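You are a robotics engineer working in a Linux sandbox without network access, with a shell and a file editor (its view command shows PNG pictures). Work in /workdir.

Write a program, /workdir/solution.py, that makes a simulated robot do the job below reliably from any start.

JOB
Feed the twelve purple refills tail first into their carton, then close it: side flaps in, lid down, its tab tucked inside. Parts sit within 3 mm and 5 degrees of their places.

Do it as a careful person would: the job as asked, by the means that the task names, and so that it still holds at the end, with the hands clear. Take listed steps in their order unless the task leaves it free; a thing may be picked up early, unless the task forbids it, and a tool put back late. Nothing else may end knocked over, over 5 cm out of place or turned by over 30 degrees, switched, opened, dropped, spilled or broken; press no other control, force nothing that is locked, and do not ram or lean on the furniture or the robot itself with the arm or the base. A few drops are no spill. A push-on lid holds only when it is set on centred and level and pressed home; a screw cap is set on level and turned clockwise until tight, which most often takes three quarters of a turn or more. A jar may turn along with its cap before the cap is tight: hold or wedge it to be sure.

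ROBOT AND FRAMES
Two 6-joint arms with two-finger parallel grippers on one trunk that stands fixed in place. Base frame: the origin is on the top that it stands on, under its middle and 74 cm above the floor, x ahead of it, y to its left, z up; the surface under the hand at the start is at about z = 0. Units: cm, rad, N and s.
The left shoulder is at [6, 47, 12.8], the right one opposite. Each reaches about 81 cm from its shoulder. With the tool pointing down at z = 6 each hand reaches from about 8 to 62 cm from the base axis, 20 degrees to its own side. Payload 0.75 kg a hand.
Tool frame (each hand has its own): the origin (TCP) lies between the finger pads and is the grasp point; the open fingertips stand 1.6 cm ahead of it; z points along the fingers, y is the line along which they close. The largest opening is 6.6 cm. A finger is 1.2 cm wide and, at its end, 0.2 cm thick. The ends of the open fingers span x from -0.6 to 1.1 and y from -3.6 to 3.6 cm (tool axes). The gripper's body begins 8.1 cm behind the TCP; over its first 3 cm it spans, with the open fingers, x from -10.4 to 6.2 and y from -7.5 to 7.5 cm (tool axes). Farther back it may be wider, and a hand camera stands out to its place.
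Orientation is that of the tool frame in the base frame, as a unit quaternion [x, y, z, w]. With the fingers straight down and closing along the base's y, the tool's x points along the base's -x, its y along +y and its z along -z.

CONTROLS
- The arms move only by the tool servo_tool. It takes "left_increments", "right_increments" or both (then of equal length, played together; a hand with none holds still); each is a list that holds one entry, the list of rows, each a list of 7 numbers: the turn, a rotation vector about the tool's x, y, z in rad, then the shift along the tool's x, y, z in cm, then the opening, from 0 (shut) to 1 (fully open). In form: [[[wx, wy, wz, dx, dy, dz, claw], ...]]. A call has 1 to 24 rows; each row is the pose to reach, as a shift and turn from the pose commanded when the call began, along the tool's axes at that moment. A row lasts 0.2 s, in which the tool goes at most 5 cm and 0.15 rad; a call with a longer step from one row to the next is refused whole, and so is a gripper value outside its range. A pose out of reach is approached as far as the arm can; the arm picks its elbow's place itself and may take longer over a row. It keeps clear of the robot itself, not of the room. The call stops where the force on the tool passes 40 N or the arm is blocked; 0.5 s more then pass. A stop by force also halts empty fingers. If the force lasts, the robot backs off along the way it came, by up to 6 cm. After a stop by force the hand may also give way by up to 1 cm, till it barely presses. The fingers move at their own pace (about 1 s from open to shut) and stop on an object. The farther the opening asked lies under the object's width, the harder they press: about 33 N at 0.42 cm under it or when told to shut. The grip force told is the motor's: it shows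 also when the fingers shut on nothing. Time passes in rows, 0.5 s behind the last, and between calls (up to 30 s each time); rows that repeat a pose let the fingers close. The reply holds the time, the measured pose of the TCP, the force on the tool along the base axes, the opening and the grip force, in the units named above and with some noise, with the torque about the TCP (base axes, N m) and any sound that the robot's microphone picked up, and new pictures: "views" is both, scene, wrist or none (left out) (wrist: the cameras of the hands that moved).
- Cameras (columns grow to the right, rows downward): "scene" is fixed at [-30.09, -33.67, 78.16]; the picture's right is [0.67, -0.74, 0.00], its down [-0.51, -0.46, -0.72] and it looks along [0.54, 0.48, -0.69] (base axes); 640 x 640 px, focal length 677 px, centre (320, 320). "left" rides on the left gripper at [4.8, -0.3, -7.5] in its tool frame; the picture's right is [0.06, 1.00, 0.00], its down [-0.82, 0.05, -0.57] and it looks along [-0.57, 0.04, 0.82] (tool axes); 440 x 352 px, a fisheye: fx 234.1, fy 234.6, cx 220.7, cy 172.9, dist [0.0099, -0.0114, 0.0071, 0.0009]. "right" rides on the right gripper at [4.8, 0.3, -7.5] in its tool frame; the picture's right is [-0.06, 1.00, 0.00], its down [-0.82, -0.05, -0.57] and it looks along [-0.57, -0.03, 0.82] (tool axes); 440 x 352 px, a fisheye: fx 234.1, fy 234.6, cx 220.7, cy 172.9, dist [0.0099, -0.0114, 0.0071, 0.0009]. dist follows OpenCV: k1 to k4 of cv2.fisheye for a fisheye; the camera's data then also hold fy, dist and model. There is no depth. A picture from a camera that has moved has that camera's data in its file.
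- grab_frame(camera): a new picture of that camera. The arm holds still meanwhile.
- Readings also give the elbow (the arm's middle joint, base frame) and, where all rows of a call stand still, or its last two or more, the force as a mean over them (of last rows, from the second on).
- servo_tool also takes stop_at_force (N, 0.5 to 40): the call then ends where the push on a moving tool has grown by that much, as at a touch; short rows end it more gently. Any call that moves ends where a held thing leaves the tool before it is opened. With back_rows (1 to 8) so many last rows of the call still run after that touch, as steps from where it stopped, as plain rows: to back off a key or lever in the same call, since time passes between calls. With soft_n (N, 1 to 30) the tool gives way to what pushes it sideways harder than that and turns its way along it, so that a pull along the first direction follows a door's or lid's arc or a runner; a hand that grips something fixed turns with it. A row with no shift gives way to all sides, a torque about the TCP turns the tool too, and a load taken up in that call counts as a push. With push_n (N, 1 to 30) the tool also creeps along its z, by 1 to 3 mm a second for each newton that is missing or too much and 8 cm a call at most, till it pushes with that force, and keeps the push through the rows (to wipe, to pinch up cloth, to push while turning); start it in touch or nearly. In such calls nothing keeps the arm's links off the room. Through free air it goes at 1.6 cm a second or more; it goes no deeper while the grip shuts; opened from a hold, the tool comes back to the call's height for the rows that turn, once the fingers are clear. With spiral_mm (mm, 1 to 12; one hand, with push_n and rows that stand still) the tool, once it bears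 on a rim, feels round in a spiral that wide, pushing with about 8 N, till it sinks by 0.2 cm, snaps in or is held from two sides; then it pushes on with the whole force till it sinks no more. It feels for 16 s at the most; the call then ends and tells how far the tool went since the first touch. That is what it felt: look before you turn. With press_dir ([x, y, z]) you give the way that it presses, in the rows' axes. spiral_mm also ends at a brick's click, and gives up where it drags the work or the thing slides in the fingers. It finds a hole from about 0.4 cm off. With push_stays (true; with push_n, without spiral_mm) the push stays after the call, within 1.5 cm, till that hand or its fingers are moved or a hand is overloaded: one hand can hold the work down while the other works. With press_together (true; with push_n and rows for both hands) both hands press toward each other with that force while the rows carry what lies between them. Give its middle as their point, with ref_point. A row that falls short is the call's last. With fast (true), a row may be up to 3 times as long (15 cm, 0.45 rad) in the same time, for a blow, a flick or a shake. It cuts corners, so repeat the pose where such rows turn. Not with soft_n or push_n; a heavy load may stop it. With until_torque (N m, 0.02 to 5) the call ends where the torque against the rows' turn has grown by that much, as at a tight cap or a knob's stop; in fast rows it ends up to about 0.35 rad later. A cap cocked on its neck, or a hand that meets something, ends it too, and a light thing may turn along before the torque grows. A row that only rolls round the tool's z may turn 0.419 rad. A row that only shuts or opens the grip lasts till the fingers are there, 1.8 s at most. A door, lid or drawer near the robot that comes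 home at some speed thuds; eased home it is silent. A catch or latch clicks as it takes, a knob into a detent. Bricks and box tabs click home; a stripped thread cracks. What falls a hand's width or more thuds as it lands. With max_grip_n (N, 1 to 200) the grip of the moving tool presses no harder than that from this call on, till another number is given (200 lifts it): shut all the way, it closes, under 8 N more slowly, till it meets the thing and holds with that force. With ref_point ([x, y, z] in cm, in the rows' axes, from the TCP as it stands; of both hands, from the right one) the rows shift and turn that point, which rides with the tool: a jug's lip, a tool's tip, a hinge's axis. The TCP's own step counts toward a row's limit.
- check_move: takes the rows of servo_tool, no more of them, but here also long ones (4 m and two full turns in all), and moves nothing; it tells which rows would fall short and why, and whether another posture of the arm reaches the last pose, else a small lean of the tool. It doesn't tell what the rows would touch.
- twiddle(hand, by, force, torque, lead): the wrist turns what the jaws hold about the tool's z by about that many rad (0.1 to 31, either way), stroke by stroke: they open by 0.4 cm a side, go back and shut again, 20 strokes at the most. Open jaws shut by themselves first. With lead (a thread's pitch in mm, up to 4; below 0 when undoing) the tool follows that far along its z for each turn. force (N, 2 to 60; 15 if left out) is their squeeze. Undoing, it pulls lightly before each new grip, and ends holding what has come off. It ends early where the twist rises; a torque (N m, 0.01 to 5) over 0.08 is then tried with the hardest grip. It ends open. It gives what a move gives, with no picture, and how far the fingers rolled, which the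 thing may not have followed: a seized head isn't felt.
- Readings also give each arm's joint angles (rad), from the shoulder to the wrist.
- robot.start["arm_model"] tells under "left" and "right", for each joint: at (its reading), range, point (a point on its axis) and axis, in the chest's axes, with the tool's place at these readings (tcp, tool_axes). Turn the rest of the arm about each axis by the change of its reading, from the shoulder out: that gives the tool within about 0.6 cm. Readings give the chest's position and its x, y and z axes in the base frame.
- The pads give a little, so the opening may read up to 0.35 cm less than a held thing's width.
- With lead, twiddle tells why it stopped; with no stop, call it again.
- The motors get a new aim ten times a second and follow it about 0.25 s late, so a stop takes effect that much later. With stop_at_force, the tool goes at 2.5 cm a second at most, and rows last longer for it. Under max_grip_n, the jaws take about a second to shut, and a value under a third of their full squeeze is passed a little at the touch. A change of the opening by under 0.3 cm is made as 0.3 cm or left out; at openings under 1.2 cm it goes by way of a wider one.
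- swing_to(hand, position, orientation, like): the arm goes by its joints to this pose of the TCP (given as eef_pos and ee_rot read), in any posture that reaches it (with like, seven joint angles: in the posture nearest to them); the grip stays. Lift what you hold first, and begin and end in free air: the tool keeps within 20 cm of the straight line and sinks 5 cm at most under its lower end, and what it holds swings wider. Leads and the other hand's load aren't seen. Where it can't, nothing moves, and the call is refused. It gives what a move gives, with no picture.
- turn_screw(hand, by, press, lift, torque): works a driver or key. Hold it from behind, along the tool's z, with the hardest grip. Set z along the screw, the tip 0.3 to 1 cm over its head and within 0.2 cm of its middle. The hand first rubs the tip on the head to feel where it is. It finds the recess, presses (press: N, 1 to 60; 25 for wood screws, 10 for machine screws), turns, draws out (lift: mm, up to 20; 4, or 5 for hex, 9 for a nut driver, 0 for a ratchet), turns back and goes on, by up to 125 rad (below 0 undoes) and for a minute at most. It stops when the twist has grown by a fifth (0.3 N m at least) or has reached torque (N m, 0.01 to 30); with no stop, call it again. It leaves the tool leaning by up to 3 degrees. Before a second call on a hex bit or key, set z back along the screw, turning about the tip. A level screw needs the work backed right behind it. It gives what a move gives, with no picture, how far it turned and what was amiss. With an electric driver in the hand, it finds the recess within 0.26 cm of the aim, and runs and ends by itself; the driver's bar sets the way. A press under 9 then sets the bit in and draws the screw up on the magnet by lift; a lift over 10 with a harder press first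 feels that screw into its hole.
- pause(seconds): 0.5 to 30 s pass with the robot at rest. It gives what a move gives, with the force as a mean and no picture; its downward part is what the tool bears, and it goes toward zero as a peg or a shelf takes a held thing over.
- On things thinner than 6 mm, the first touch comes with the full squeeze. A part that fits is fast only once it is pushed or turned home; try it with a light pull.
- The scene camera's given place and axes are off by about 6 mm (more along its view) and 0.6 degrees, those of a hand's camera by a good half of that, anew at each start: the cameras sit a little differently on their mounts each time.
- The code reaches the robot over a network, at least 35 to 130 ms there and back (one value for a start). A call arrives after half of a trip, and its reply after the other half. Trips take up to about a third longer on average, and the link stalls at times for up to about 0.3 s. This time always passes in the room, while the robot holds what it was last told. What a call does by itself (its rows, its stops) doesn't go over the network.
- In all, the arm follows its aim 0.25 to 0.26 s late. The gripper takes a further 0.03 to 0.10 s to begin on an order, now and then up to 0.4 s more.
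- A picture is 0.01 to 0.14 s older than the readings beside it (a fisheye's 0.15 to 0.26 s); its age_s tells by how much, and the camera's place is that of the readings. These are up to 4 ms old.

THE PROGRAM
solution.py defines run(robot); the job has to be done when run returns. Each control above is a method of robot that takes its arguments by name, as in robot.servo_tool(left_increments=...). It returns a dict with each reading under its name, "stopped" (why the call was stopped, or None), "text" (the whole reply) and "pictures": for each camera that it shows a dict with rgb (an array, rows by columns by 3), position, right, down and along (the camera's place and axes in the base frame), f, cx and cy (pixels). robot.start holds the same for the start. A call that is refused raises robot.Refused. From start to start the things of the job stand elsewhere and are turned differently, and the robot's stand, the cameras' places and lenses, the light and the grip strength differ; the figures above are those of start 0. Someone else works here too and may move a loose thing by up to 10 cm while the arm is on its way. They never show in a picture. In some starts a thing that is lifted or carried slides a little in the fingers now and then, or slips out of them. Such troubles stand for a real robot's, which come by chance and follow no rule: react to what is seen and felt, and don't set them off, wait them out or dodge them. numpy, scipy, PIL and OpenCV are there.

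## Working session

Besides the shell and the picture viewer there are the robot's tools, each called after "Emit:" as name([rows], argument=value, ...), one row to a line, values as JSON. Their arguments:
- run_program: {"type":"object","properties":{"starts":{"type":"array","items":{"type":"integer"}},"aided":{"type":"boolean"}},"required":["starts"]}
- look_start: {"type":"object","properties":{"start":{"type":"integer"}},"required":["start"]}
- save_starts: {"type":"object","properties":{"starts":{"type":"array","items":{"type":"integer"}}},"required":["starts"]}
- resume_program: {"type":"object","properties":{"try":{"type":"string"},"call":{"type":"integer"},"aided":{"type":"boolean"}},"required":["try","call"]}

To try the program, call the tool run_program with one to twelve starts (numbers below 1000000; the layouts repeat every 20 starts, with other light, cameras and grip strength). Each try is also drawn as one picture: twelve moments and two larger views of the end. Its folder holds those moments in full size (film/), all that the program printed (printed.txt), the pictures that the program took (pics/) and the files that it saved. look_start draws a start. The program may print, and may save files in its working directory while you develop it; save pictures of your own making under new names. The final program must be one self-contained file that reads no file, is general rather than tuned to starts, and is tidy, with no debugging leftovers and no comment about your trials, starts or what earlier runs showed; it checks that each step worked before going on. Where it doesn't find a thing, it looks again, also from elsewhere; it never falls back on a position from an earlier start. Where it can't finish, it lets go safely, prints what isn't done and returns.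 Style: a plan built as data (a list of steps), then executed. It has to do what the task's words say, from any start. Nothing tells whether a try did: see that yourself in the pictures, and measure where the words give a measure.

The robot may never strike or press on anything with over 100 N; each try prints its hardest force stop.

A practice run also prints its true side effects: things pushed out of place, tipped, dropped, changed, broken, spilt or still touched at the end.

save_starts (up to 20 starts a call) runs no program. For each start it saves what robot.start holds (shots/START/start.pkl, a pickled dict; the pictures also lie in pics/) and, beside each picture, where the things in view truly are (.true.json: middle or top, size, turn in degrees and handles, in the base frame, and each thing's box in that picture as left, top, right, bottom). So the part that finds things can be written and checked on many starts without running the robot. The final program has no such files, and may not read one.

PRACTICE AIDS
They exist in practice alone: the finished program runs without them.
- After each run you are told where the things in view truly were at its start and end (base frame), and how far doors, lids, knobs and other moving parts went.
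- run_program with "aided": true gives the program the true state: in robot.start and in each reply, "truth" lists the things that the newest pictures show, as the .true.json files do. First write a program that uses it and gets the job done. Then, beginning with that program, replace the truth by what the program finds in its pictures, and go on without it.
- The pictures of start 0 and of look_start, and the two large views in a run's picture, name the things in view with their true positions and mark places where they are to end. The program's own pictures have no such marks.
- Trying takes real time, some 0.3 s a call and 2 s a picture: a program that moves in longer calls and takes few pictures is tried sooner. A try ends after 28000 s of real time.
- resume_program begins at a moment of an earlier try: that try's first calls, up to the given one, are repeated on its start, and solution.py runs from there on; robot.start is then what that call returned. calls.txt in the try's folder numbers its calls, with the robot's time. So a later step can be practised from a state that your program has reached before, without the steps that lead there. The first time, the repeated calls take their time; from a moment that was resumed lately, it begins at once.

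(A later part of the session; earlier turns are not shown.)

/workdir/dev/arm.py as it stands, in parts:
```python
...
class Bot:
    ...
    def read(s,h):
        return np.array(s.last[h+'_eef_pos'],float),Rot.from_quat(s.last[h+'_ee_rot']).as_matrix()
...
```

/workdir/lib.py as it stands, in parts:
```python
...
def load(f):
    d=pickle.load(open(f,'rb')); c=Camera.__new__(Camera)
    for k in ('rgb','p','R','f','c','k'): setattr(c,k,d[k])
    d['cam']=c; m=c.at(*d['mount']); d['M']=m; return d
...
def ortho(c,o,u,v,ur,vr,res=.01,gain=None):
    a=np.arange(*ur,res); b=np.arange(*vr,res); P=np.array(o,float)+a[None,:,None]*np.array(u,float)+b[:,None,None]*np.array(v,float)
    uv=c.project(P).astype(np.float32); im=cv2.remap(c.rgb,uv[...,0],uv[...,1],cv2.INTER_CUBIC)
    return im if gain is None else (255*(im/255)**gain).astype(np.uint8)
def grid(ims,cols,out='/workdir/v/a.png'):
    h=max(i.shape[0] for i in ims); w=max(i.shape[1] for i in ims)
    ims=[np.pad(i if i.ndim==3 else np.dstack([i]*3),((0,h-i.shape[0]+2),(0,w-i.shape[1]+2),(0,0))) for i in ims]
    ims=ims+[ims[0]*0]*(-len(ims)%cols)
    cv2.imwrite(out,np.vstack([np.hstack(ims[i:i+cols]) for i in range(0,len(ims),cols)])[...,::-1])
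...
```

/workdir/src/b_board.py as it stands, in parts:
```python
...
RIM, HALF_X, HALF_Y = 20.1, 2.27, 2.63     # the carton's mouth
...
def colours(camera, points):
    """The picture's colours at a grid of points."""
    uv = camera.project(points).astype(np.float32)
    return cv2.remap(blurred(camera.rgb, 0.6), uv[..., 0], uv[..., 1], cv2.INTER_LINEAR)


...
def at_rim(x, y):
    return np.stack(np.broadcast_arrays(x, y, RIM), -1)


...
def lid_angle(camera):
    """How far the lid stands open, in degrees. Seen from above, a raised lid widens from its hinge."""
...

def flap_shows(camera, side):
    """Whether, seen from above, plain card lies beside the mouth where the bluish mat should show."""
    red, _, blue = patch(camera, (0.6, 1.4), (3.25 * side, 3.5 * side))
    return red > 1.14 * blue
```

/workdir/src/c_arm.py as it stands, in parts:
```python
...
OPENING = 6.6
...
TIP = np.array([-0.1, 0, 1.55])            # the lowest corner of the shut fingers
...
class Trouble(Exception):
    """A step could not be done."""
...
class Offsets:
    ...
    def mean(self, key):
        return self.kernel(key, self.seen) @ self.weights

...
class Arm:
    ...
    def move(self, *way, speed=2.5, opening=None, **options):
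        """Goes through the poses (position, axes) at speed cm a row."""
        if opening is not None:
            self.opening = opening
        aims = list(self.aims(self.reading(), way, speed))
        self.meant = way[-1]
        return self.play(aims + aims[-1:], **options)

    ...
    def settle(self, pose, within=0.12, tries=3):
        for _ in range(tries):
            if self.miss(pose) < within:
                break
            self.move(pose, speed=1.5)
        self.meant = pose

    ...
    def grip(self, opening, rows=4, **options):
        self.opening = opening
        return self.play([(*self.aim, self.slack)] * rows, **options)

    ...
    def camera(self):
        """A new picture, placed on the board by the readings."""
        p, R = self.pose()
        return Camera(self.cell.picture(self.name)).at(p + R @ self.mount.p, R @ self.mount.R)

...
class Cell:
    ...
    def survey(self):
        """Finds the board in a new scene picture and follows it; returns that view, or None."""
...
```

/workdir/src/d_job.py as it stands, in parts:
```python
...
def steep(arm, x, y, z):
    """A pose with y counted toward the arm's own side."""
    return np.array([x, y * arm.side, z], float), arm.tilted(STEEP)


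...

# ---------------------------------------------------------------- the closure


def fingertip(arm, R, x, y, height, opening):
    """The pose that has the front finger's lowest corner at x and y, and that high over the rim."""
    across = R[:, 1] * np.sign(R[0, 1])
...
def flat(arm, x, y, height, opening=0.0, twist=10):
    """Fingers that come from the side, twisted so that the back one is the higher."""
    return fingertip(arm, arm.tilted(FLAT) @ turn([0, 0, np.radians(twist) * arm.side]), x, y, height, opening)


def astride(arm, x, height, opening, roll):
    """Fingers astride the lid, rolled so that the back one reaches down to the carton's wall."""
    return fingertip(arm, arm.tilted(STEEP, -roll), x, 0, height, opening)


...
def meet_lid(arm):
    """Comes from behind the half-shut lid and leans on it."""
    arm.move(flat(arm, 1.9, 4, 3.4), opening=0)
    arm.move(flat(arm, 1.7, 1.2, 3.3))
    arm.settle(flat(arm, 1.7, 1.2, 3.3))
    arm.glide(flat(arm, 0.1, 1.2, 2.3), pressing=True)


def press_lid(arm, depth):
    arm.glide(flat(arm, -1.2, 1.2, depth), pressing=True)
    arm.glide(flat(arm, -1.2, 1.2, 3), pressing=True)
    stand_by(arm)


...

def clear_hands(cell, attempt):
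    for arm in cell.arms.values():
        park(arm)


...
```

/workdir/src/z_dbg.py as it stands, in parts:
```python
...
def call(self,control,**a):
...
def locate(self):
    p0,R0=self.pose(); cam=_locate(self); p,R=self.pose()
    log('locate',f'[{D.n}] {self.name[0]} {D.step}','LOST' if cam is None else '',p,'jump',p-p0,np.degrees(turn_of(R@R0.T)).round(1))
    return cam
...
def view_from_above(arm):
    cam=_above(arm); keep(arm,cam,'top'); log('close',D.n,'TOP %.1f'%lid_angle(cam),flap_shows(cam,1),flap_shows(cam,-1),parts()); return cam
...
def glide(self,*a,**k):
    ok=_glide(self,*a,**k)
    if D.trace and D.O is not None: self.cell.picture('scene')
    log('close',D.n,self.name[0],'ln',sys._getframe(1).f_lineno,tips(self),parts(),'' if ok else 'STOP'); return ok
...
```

Emit:
run_program(starts=[9,12,4], aided=true)

```text
start 9: the program ran to its end; ended at 702 s after 592 calls; force stops 0; side effects: none; picture: runs/040_start9/film.png
truly, at the start (base frame, cm): purple ink refill middle [14.8, 14.0, 10.3], turned -180.0 degrees; purple ink refill middle [22.8, 14.0, 10.3], turned -180.0 degrees; purple ink refill middle [14.8, 18.5, 10.3], turned -180.0 degrees; purple ink refill middle [22.8, 18.5, 10.3], turned -180.0 degrees; purple ink refill middle [14.8, 23.0, 10.3], turned -180.0 degrees; purple ink refill middle [22.8, 23.0, 10.3], turned -180.0 degrees; purple ink refill middle [14.8, -13.0, 10.3], turned -180.0 degrees; purple ink refill middle [22.8, -13.0, 10.3], turned -180.0 degrees; purple ink refill middle [14.8, -17.5, 10.3], turned -180.0 degrees; purple ink refill middle [22.8, -17.5, 10.3], turned -180.0 degrees; purple ink refill middle [14.8, -22.0, 10.3], turned -180.0 degrees; purple ink refill middle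 [22.8, -22.0, 10.3], turned -180.0 degrees; purple ink carton tuck tab middle [23.4, 0.5, 24.1], turned to 12.0 degrees (shut 100.0, open 0.0); purple ink carton right flap middle [19.0, -2.7, 21.0], turned to 118.0 degrees (shut 0.0, open 140.0); purple ink carton lid middle [22.0, 0.5, 21.7], turned to 122.0 degrees (shut 0.0, open 150.0); purple ink carton left flap middle [18.9, 3.6, 21.1], turned to 112.0 degrees (shut 0.0, open 140.0)
truly, at the end (base frame, cm): purple ink carton right flap middle [18.9, -1.1, 20.2], turned to 1.4 degrees (shut 0.0, open 140.0); purple ink carton lid middle [18.9, 0.6, 20.3], turned to 0.0 degrees (shut 0.0, open 150.0); purple ink carton tuck tab middle [16.6, 0.6, 19.7], turned to 83.0 degrees (shut 100.0, open 0.0); purple ink refill carton middle [18.8, 0.6, 10.7], turned -90.0 degrees; refill packing board middle [18.8, 0.5, 3.5], turned -90.0 degrees; refill carton leaflet middle [48.3, -6.7, 13.3], turned -87.0 degrees; practice cloth middle [31.0, -53.8, 1.5], its own corners [[22.3, -47.1, 2.0], [20.3, -60.6, 0.2], [38.8, -59.4, 1.2], [40.8, -49.1, 0.1]], 31% lying open
truly, parts that move: purple ink carton tuck tab turns from 100 (shut) to 0 (open) degrees: 12 at the start, 11.3 to 100 on the way, 83 at the end; purple ink carton right flap turns from 0 (shut) to 140 (open) degrees: 118 at the start, 1.4 to 118.1 on the way, 1.4 at the end; purple ink carton lid turns from 0 (shut) to 150 (open) degrees: 122 at the start, -0 to 124.4 on the way, 0 at the end; purple ink carton left flap turns from 0 (shut) to 140 (open) degrees: 112 at the start, 1.4 to 112.1 on the way, 5.8 at the end
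(1.8 -1.3|89) (1.1 -1.1|88) (0.5 -1.3|88) (-0.2 -1.0|88) (-0.7 -1.3|88) (-1.9 -1.3|89) (1.6 1.2|88) (1.1 1.2|88) (0.4 1.1|88) (-0.2 1.2|88) (-1.0 1.1|87) (-1.4 1.1|87)
tuck in the tab: the lid springs open, so its tab is not inside
Done: twelve refills are in the carton, and it is closed.
lid 0 rig 1.4 tuc 83 [2. 0.]

start 12: the program ran to its end; ended at 640 s after 494 calls; force stops 0; side effects: none; picture: runs/040_start12/film.png
truly, at the start (base frame, cm): purple ink refill middle [14.8, 9.0, 10.3], turned -180.0 degrees; purple ink refill middle [22.8, 9.0, 10.3], turned -180.0 degrees; purple ink refill middle [14.8, 13.5, 10.3], turned -180.0 degrees; purple ink refill middle [22.8, 13.5, 10.3], turned -180.0 degrees; purple ink refill middle [14.8, 18.0, 10.3], turned -180.0 degrees; purple ink refill middle [22.8, 18.0, 10.3], turned -180.0 degrees; purple ink refill middle [14.8, -18.0, 10.3], turned -180.0 degrees; purple ink refill middle [22.8, -18.0, 10.3], turned -180.0 degrees; purple ink refill middle [14.8, -22.5, 10.3], turned -180.0 degrees; purple ink refill middle [22.8, -22.5, 10.3], turned -180.0 degrees; purple ink refill middle [14.8, -27.0, 10.3], turned -180.0 degrees; purple ink refill middle [22.8, -27.0, 10.3], turned -180.0 degrees; purple ink carton tuck tab middle [23.4, -4.5, 24.1], turned to 12.0 degrees (shut 100.0, open 0.0); purple ink carton lid middle [22.1, -4.5, 21.7], turned to 122.0 degrees (shut 0.0, open 150.0); purple ink carton left flap middle [19.0, -1.4, 21.1], turned to 112.0 degrees (shut 0.0, open 140.0); purple ink carton right flap middle [19.0, -7.7, 21.0], turned to 118.0 degrees (shut 0.0, open 140.0)
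truly, at the end (base frame, cm): purple ink carton right flap middle [18.9, -6.1, 20.2], turned to 1.4 degrees (shut 0.0, open 140.0); purple ink carton left flap middle [18.9, -2.8, 20.2], turned to 1.4 degrees (shut 0.0, open 140.0); purple ink carton lid middle [18.9, -4.4, 20.3], turned to 0.0 degrees (shut 0.0, open 150.0); purple ink carton tuck tab middle [16.6, -4.4, 19.7], turned to 83.0 degrees (shut 100.0, open 0.0); purple ink refill carton middle [18.8, -4.4, 10.7], turned -90.0 degrees; refill carton leaflet middle [42.3, -17.2, 13.3], turned -96.0 degrees; refill packing board middle [18.8, -4.5, 3.5], turned -90.0 degrees; practice cloth middle [31.0, -58.8, 1.5], its own corners [[22.3, -52.1, 2.0], [20.3, -65.6, 0.2], [38.8, -64.4, 1.2], [40.8, -54.1, 0.1]], 31% lying open
truly, parts that move: purple ink carton tuck tab turns from 100 (shut) to 0 (open) degrees: 12 at the start, 12 to 100 on the way, 83 at the end; purple ink carton lid turns from 0 (shut) to 150 (open) degrees: 122 at the start, -0 to 122.6 on the way, 0 at the end; purple ink carton left flap turns from 0 (shut) to 140 (open) degrees: 112 at the start, 1.4 to 112.1 on the way, 1.4 at the end; purple ink carton right flap turns from 0 (shut) to 140 (open) degrees: 118 at the start, 1.3 to 118.1 on the way, 1.4 at the end
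(1.8 -1.3|89) (1.2 -1.3|88) (0.5 -1.3|88) (-0.2 -1.3|87) (-0.8 -1.3|87) (-1.5 -1.3|87) (1.6 1.0|88) (1.1 1.2|88) (0.5 1.2|88) (-0.1 1.2|88) (-0.7 1.1|87) (-1.3 1.2|87)
Done: twelve refills are in the carton, and it is closed.
lid 0 rig 1.4 tuc 83 [2.  0.1]

start 4: the program ran to its end; ended at 613 s after 476 calls; force stops 0; side effects: none; picture: runs/040_start4/film.png
truly, at the start (base frame, cm): purple ink refill middle [14.8, 14.0, 10.3], turned 180.0 degrees; purple ink refill middle [22.8, 14.0, 10.3], turned 180.0 degrees; purple ink refill middle [14.8, 18.5, 10.3], turned 180.0 degrees; purple ink refill middle [22.8, 18.5, 10.3], turned 180.0 degrees; purple ink refill middle [14.8, 23.0, 10.3], turned 180.0 degrees; purple ink refill middle [22.8, 23.0, 10.3], turned 180.0 degrees; purple ink refill middle [14.8, -13.0, 10.3], turned 180.0 degrees; purple ink refill middle [22.8, -13.0, 10.3], turned 180.0 degrees; purple ink refill middle [14.8, -17.5, 10.3], turned 180.0 degrees; purple ink refill middle [22.8, -17.5, 10.3], turned 180.0 degrees; purple ink refill middle [14.8, -22.0, 10.3], turned 180.0 degrees; purple ink refill middle [22.8, -22.0, 10.3], turned 180.0 degrees; purple ink carton tuck tab middle [23.4, 0.5, 24.1], turned to 12.0 degrees (shut 100.0, open 0.0); purple ink carton left flap middle [19.0, 3.6, 21.1], turned to 112.0 degrees (shut 0.0, open 140.0); purple ink carton lid middle [22.0, 0.5, 21.7], turned to 122.0 degrees (shut 0.0, open 150.0); purple ink carton right flap middle [19.0, -2.7, 21.0], turned to 118.0 degrees (shut 0.0, open 140.0)
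truly, at the end (base frame, cm): purple ink carton right flap middle [18.9, -1.1, 20.2], turned to 1.4 degrees (shut 0.0, open 140.0); purple ink carton lid middle [18.8, 0.6, 20.3], turned to 0.0 degrees (shut 0.0, open 150.0); purple ink carton tuck tab middle [16.6, 0.6, 19.7], turned to 83.0 degrees (shut 100.0, open 0.0); purple ink refill carton middle [18.7, 0.6, 10.7], turned -90.0 degrees; refill packing board middle [18.8, 0.5, 3.5], turned -90.0 degrees; refill carton leaflet middle [44.9, 9.9, 13.3], turned -85.0 degrees; practice cloth middle [31.0, -53.8, 1.5], its own corners [[22.3, -47.1, 2.0], [20.2, -60.6, 0.2], [38.8, -59.4, 1.2], [40.8, -49.1, 0.1]], 31% lying open
truly, parts that move: purple ink carton tuck tab turns from 100 (shut) to 0 (open) degrees: 12 at the start, 12 to 100 on the way, 83 at the end; purple ink carton left flap turns from 0 (shut) to 140 (open) degrees: 112 at the start, 1.4 to 112.1 on the way, 2.6 at the end; purple ink carton lid turns from 0 (shut) to 150 (open) degrees: 122 at the start, -0 to 124.8 on the way, 0 at the end; purple ink carton right flap turns from 0 (shut) to 140 (open) degrees: 118 at the start, 1.4 to 118.1 on the way, 1.4 at the end
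(1.8 -1.3|88) (1.1 -1.2|87) (0.5 -1.3|87) (-0.2 -1.2|86) (-0.8 -1.3|87) (-1.6 -1.2|87) (1.6 1.2|88) (1.1 1.2|88) (0.4 1.3|87) (-0.2 1.2|87) (-0.8 1.2|86) (-1.4 1.0|86)
Done: twelve refills are in the carton, and it is closed.
lid 0 rig 1.4 tuc 83 [2.  0.1]
```

```bash
cd /workdir; grep -n "^def tuck_tab" solution.py; for s in 9 12 4; do echo == $s; sed -n '8,$p' runs/040_start$s/close.txt | cut -c1-135; cat runs/040_start$s/extra.txt | cut -c1-200; grep -c LOST runs/040_start$s/locate.txt; done
```

```text
864:def tuck_tab(cell, attempt):
== 9
499 TOP 45.8 False False lef 12.9 lid 48.3 rig 12.9 tuc 12.2 [ 2.1 -0.1]
510 r ln 837 T[ 0.33 -1.14  2.4 ] lef 9.6 lid 39.8 rig 9.6 tuc 12.2 [ 2.1 -0.1] 
512 r ln 873 T[-0.64 -1.23  1.38] lid 17.4 rig 4.2 tuc 12.2 [ 2.1 -0.1] 
526 l ln 883 F[-2.29 -0.04  0.65] B[ 1.93 -0.5 ] w4.37 lid 3.9 rig 2 tuc 21.3 [ 1.6 -0.1] 
528 l ln 891 F[-1.99 -0.11  0.7 ] B[ 2.29 -0.21] w4.37 lid 4.9 rig 2.1 tuc 21.3 [ 2.  -0.1] 
530 r ln 892 T[-1.11 -1.07  0.44] lid 1.2 rig 1.6 tuc 21.3 [2. 0.] 
532 l ln 893 F[-1.93 -0.11  0.54] B[ 2.39 -0.15] w4.37 lid 0.4 rig 1.5 tuc 21.3 [2.1 0. ] 
534 l ln 894 F[-2.77 -0.08  1.58] B[2.47 0.45] w5.36 lid -0 rig 1.4 tuc 21.3 [ 2.1 -0.1] 
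537 r ln 841 T[-1.36 -1.01  0.34] lid -0 rig 1.4 tuc 21.3 [ 2.1 -0.1] 
539 r ln 842 T[-1.38 -1.23  2.95] lef 8.6 lid 36.3 rig 8.6 tuc 21.3 [2.1 0. ] 
543 TOP 36.7 False False lef 9.1 lid 38.2 rig 9.1 tuc 21.3 [2.1 0. ]
556 r ln 837 T[ 0.28 -0.98  2.53] lef 9.1 lid 38.2 rig 9.1 tuc 21.3 [2.1 0. ] 
558 r ln 873 T[-0.49 -1.04  1.95] lef 5.9 lid 26.1 rig 5.9 tuc 21.3 [2.1 0. ] 
573 l ln 883 F[-2.39  0.12  0.26] B[ 2.  -0.9] w4.55 lid 25.3 rig 5.8 tuc 100 [1.8 0. ] 
575 l ln 891 F[-2.12  0.06  0.15] B[ 2.31 -0.78] w4.52 lid 22.4 rig 5.2 tuc 100 [ 2.1 -0.1] 
577 r ln 892 T[-1.01 -1.1   0.87] lid 8.2 rig 2.6 tuc 88.3 [2.1 0. ] 
579 l ln 893 F[-2.18  0.01  0.13] B[ 2.29 -0.58] w4.52 lid 8 rig 2.6 tuc 88.8 [2. 0.] 
581 l ln 894 F[-2.58  0.01  1.43] B[2.72 0.27] w5.42 lid 3.9 rig 2 tuc 85.9 [2. 0.] 
584 r ln 841 T[-1.44 -1.14  0.3 ] lid -0 rig 1.4 tuc 83 [2. 0.] 
586 r ln 842 T[-1.49 -1.17  2.74] lid 0 rig 1.4 tuc 83 [2. 0.] 
590 TOP -7.3 False False lid 0 rig 1.4 tuc 83 [2. 0.]
3
== 12
444 TOP 45.7 False False lef 13.1 lid 48.7 rig 13.1 tuc 12.1 [ 2.1 -0.1]
455 r ln 837 T[ 0.25 -1.1   2.83] lef 11.2 lid 44.4 rig 11.2 tuc 12.1 [ 2.1 -0.1] 
457 r ln 873 T[-0.52 -1.16  1.93] lef 5.9 lid 26.1 rig 5.9 tuc 12.1 [ 2.1 -0.1] 
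473 l ln 883 F[-3.21  0.09  0.54] B[ 2.58 -1.03] w6.00 lid 16.4 rig 4 tuc 15.3 [2.4 0. ] 
477 l ln 891 F[-2.18  0.13  0.25] B[ 2.24 -0.69] w4.52 lid 21.3 rig 5 tuc 100 [2.  0.1] 
479 r ln 892 T[-0.85 -0.96  0.8 ] lid 7.9 rig 2.6 tuc 88.1 [1.9 0.1] 
481 l ln 893 F[-2.36  0.08  0.03] B[ 2.14 -0.68] w4.56 lid 7.1 rig 2.5 tuc 87.7 [1.9 0. ] 
483 l ln 894 F[-2.95  0.25  1.28] B[2.38 0.11] w5.45 lid -0 rig 1.3 tuc 83 [2. 0.] 
486 r ln 841 T[-0.95 -0.92  0.3 ] lid -0 rig 1.3 tuc 82.9 [2.  0.2] 
488 r ln 842 T[-1.3  -1.45  2.16] lid 0 rig 1.4 tuc 83 [2.  0.1] 
492 TOP -3.3 False False lid 0 rig 1.4 tuc 83 [2.  0.1]
474 tuck in the tab ['stopped in row 3 (left hand): the held thing left the tool; the commanded pose is now the measured one']
0
== 4
430 TOP 45.5 False False lef 12.4 lid 47.1 rig 12.4 tuc 12.6 [ 2.  -0.1]
439 r ln 837 T[ 0.32 -1.01  2.51] lef 10.5 lid 42.3 rig 10.5 tuc 12.6 [ 2.  -0.1] 
441 r ln 873 T[-0.68 -1.04  1.5 ] lef 4.7 lid 19.8 rig 4.7 tuc 12.6 [ 2.  -0.1] 
455 l ln 883 F[-3.27  0.03  0.55] B[ 2.42 -0.98] w5.89 lef 4.5 lid 19.1 rig 4.5 tuc 24.7 [2.1 0. ] 
459 l ln 891 F[-2.2   0.08  0.28] B[ 2.23 -0.67] w4.53 lef 5 lid 21.8 rig 5 tuc 100 [1.9 0.1] 
461 r ln 892 T[-0.9  -1.16  0.77] lef 2.6 lid 8.2 rig 2.6 tuc 88.4 [1.9 0.1] 
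463 l ln 893 F[-2.25  0.08  0.21] B[ 2.22 -0.52] w4.53 lid 7.7 rig 2.6 tuc 88.4 [1.9 0.1] 
465 l ln 894 F[-2.84  0.09  1.38] B[2.46 0.19] w5.43 lid 0.9 rig 1.5 tuc 83.7 [2.  0.1] 
468 r ln 841 T[-0.89 -1.08  0.32] lid -0 rig 1.4 tuc 83 [2. 0.] 
470 r ln 842 T[-1.09 -1.3   2.58] lid 0 rig 1.4 tuc 83 [2.  0.1] 
474 TOP -6.0 False False lid 0 rig 1.4 tuc 83 [2.  0.1]
246 feed refill 8 ["left hand out of reach, approached as far as the arm can: row 9 (row 9: the arm would meet the robot's body; short by 0.3 cm and 0.0 rad)"]
0cat: runs/040_start9/extra.txt: No such file or directory
```

```bash
cd /workdir; cat > t31.py <<'E'
exec(open('/workdir/lib.py').read())
ims=[]
for f in [sorted(glob.glob(f'runs/040_start{s}/*_top.pkl'))[-1] for s in (9,12,4)]:
    d=load(f); camera=c=d['cam']
    im=np.ascontiguousarray(ortho(c,[0,0,RIM],[1,0,0],[0,1,0],(-3.5,3.5),(-3.5,3.5),.014,.7))
    x = np.arange(-1.5, 2.1, 0.06)
    start, slope = (a.reshape(-1, 1) for a in np.meshgrid(np.arange(2.3, 3.2, 0.02), np.arange(-0.1, 0.6, 0.005)))
    y = start + slope * (HALF_X - x)
    for side in (1, -1):
        inner, outer = (np.sqrt(colours(camera, at_rim(x, side * (y + gap)))) for gap in (-0.06, 0.06))
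        i=np.sqrt(np.linalg.norm(outer - inner, axis=-1)).mean(1).argmax(); print(side,start[i],slope[i],c.p)
        for a,b in zip(x[::4],y[i,::4]*side): cv2.circle(im,(int((a+3.5)/.014),int((b+3.5)/.014)),1,(255,0,0),-1)
    ims.append(im)
grid(ims,3)
E
python3 t31.py
```

```text
1 [2.92] [-0.03] [ 0.11  0.08 34.8 ]
-1 [2.66] [-0.01] [ 0.11  0.08 34.8 ]
1 [2.9] [-0.02] [-0.1   0.01 34.95]
-1 [2.64] [0.] [-0.1   0.01 34.95]
1 [2.92] [-0.03] [ 0.55  0.29 35.74]
-1 [2.64] [0.] [ 0.55  0.29 35.74]
```

View /workdir/v/a.png

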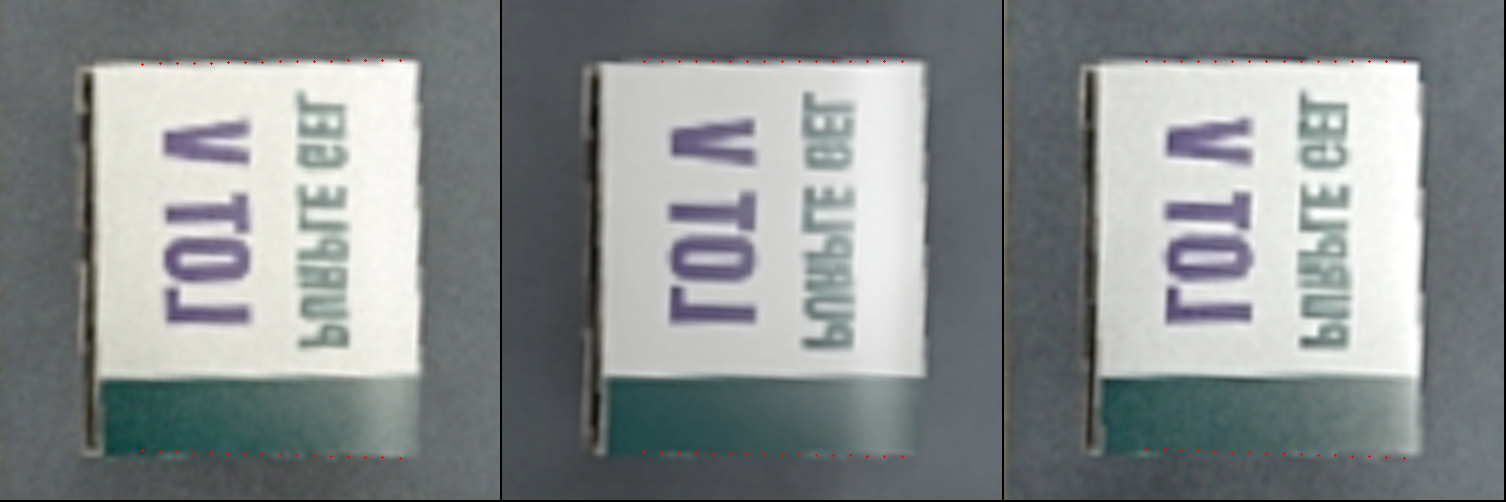

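```bash
cd /workdir/src; python3 - <<'E'
s=open('b_board.py').read()
old=s[s.index("    start, slope = (a.reshape"):s.index("def flap_shows")]
new='''    start, slope = (a.reshape(-1, 1) for a in np.meshgrid(np.arange(1.3, 3.2, 0.02), np.arange(-0.1, 0.6, 0.005)))
    y = start + slope * (HALF_X - x)
    width = widening = 0
    for side in (1, -1):
        inner, outer = (np.sqrt(colours(camera, at_rim(x, side * (y + gap)))) for gap in (-0.06, 0.06))
        best = np.linalg.norm((outer - inner).mean(1), axis=-1).argmax()
        width, widening = width + start[best, 0], widening + slope[best, 0]
    return np.degrees(np.arctan2(widening * (camera.p[2] - RIM), width + widening * (HALF_X - camera.p[0])))


'''
s=s.replace(old,new); open('b_board.py','w').write(s)
s=open('d_job.py').read()
old=s[s.index("def tuck_tab"):s.index("def clear_hands")]
new='''def hold_lid(arm, height):
    """Holds the lid ajar under the fingertips; returns the angle at which it stands."""
    arm.move(flat(arm, -3, 6, 3.4, OPENING), opening=OPENING)
    arm.locate()
    meet_lid(arm)
    arm.glide(flat(arm, -0.8, 1.2, height), pressing=True)
    arm.locate()
    arm.settle(flat(arm, -0.8, 1.2, height))
    p, R = arm.pose()
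    x, _, z = p + R @ TIP
    return np.degrees(np.arctan2(z - RIM - 0.33, 2.65 - x))


def pinch_tab(arm, holder, height, roll):
    """Squeezes gently from the tab's edge to the back wall, while the holder lets the crease rise."""
    above, beside = astride(arm, -3.65, 3.8, OPENING, roll), astride(arm, -3.55, 0.65, OPENING, roll)
    arm.move((above[0] + [0, 4 * arm.side, 0.6], above[1]))
    arm.locate()
    for pose, speed in ((above, 2.5), (beside, 0.8)):
        arm.move(pose, speed=speed)
        arm.locate()
        arm.settle(pose)
    arm.glide(astride(arm, -2.25, 0.7, PINCH, roll), PINCH, pressing=True, max_grip_n=5)
    for rise in (0.3, 0.6, 0.9):
        if arm.width() > PINCH + 0.3:
            holder.move(flat(holder, -0.8, 1.2, height + rise), speed=0.3)
            arm.grip(PINCH)
    if arm.width() > PINCH + 0.3:
        raise Trouble("the tab does not fold")
    arm.glide(astride(arm, -2.1, 0.65, PINCH, 11), PINCH, pressing=True, max_grip_n=1.5)


def tuck_tab(cell, attempt):
    """The right hand holds the lid ajar, the left pinches the tab under, and the right presses both home."""
    left, right = cell.arms.values()
    # The front finger must lean less than the lid does, or it shuts the lid instead of folding the tab.
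    height, less = (1.7, 8) if attempt % 2 == 0 else (2.0, 12)
    left.move(steep(left, 0, 12, 28), opening=OPENING)
    cell.survey()
    ajar = hold_lid(right, height)
    pinch_tab(left, right, height, np.clip(ajar - less, 11, 18))
    right.glide(flat(right, -1.0, 1.2, 0.3), pressing=True)
    left.glide(astride(left, -2.5, 1.5, 5.4, 12), 5.4, pressing=True)
    left.move(steep(left, 0, 4, 26), opening=OPENING, max_grip_n=200)
    press_lid(right, -0.3)
    cell.call("pause", seconds=2)
    if lid_angle(view_from_above(left)) > 5:
        raise Trouble("the lid springs open, so its tab is not inside")


'''
s=s.replace(old,new).replace('''# ---------------------------------------------------------------- the closure

''','''# ---------------------------------------------------------------- the closure

PINCH = 4.45               # the opening that stands the tab upright under the lid

''')
open('d_job.py','w').write(s)
E
cd ..; cat > t30.py <<'E'
exec(open('/workdir/lib.py').read())
out=[]
for f in sorted(glob.glob(f'runs/039*/*_top.pkl')+glob.glob(f'runs/04*/*_top.pkl')):
    d=load(f); c=d['cam']
    if abs(c.p[1])>3 or not d['truth']: continue
    T=[t['now'] for t in d['truth'] if t['name'].endswith('lid')]
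    out.append((T[0],round(float(lid_angle(c)),1)))
print(sorted(out))
E
python3 t30.py; ./mk.sh a_geo.py b_board.py c_arm.py d_job.py z_dbg.py; python3 -c "import solution"
```

```text
[(0.0, -1.0), (0.0, 0.0), (0.0, 0.0), (0.0, 0.0), (0.0, 0.9), (0.0, 1.9), (38.2, 35.6), (38.3, 38.3), (38.6, 38.0), (38.7, 37.0), (47.1, 44.7), (48.3, 45.4), (48.7, 45.4)]
```

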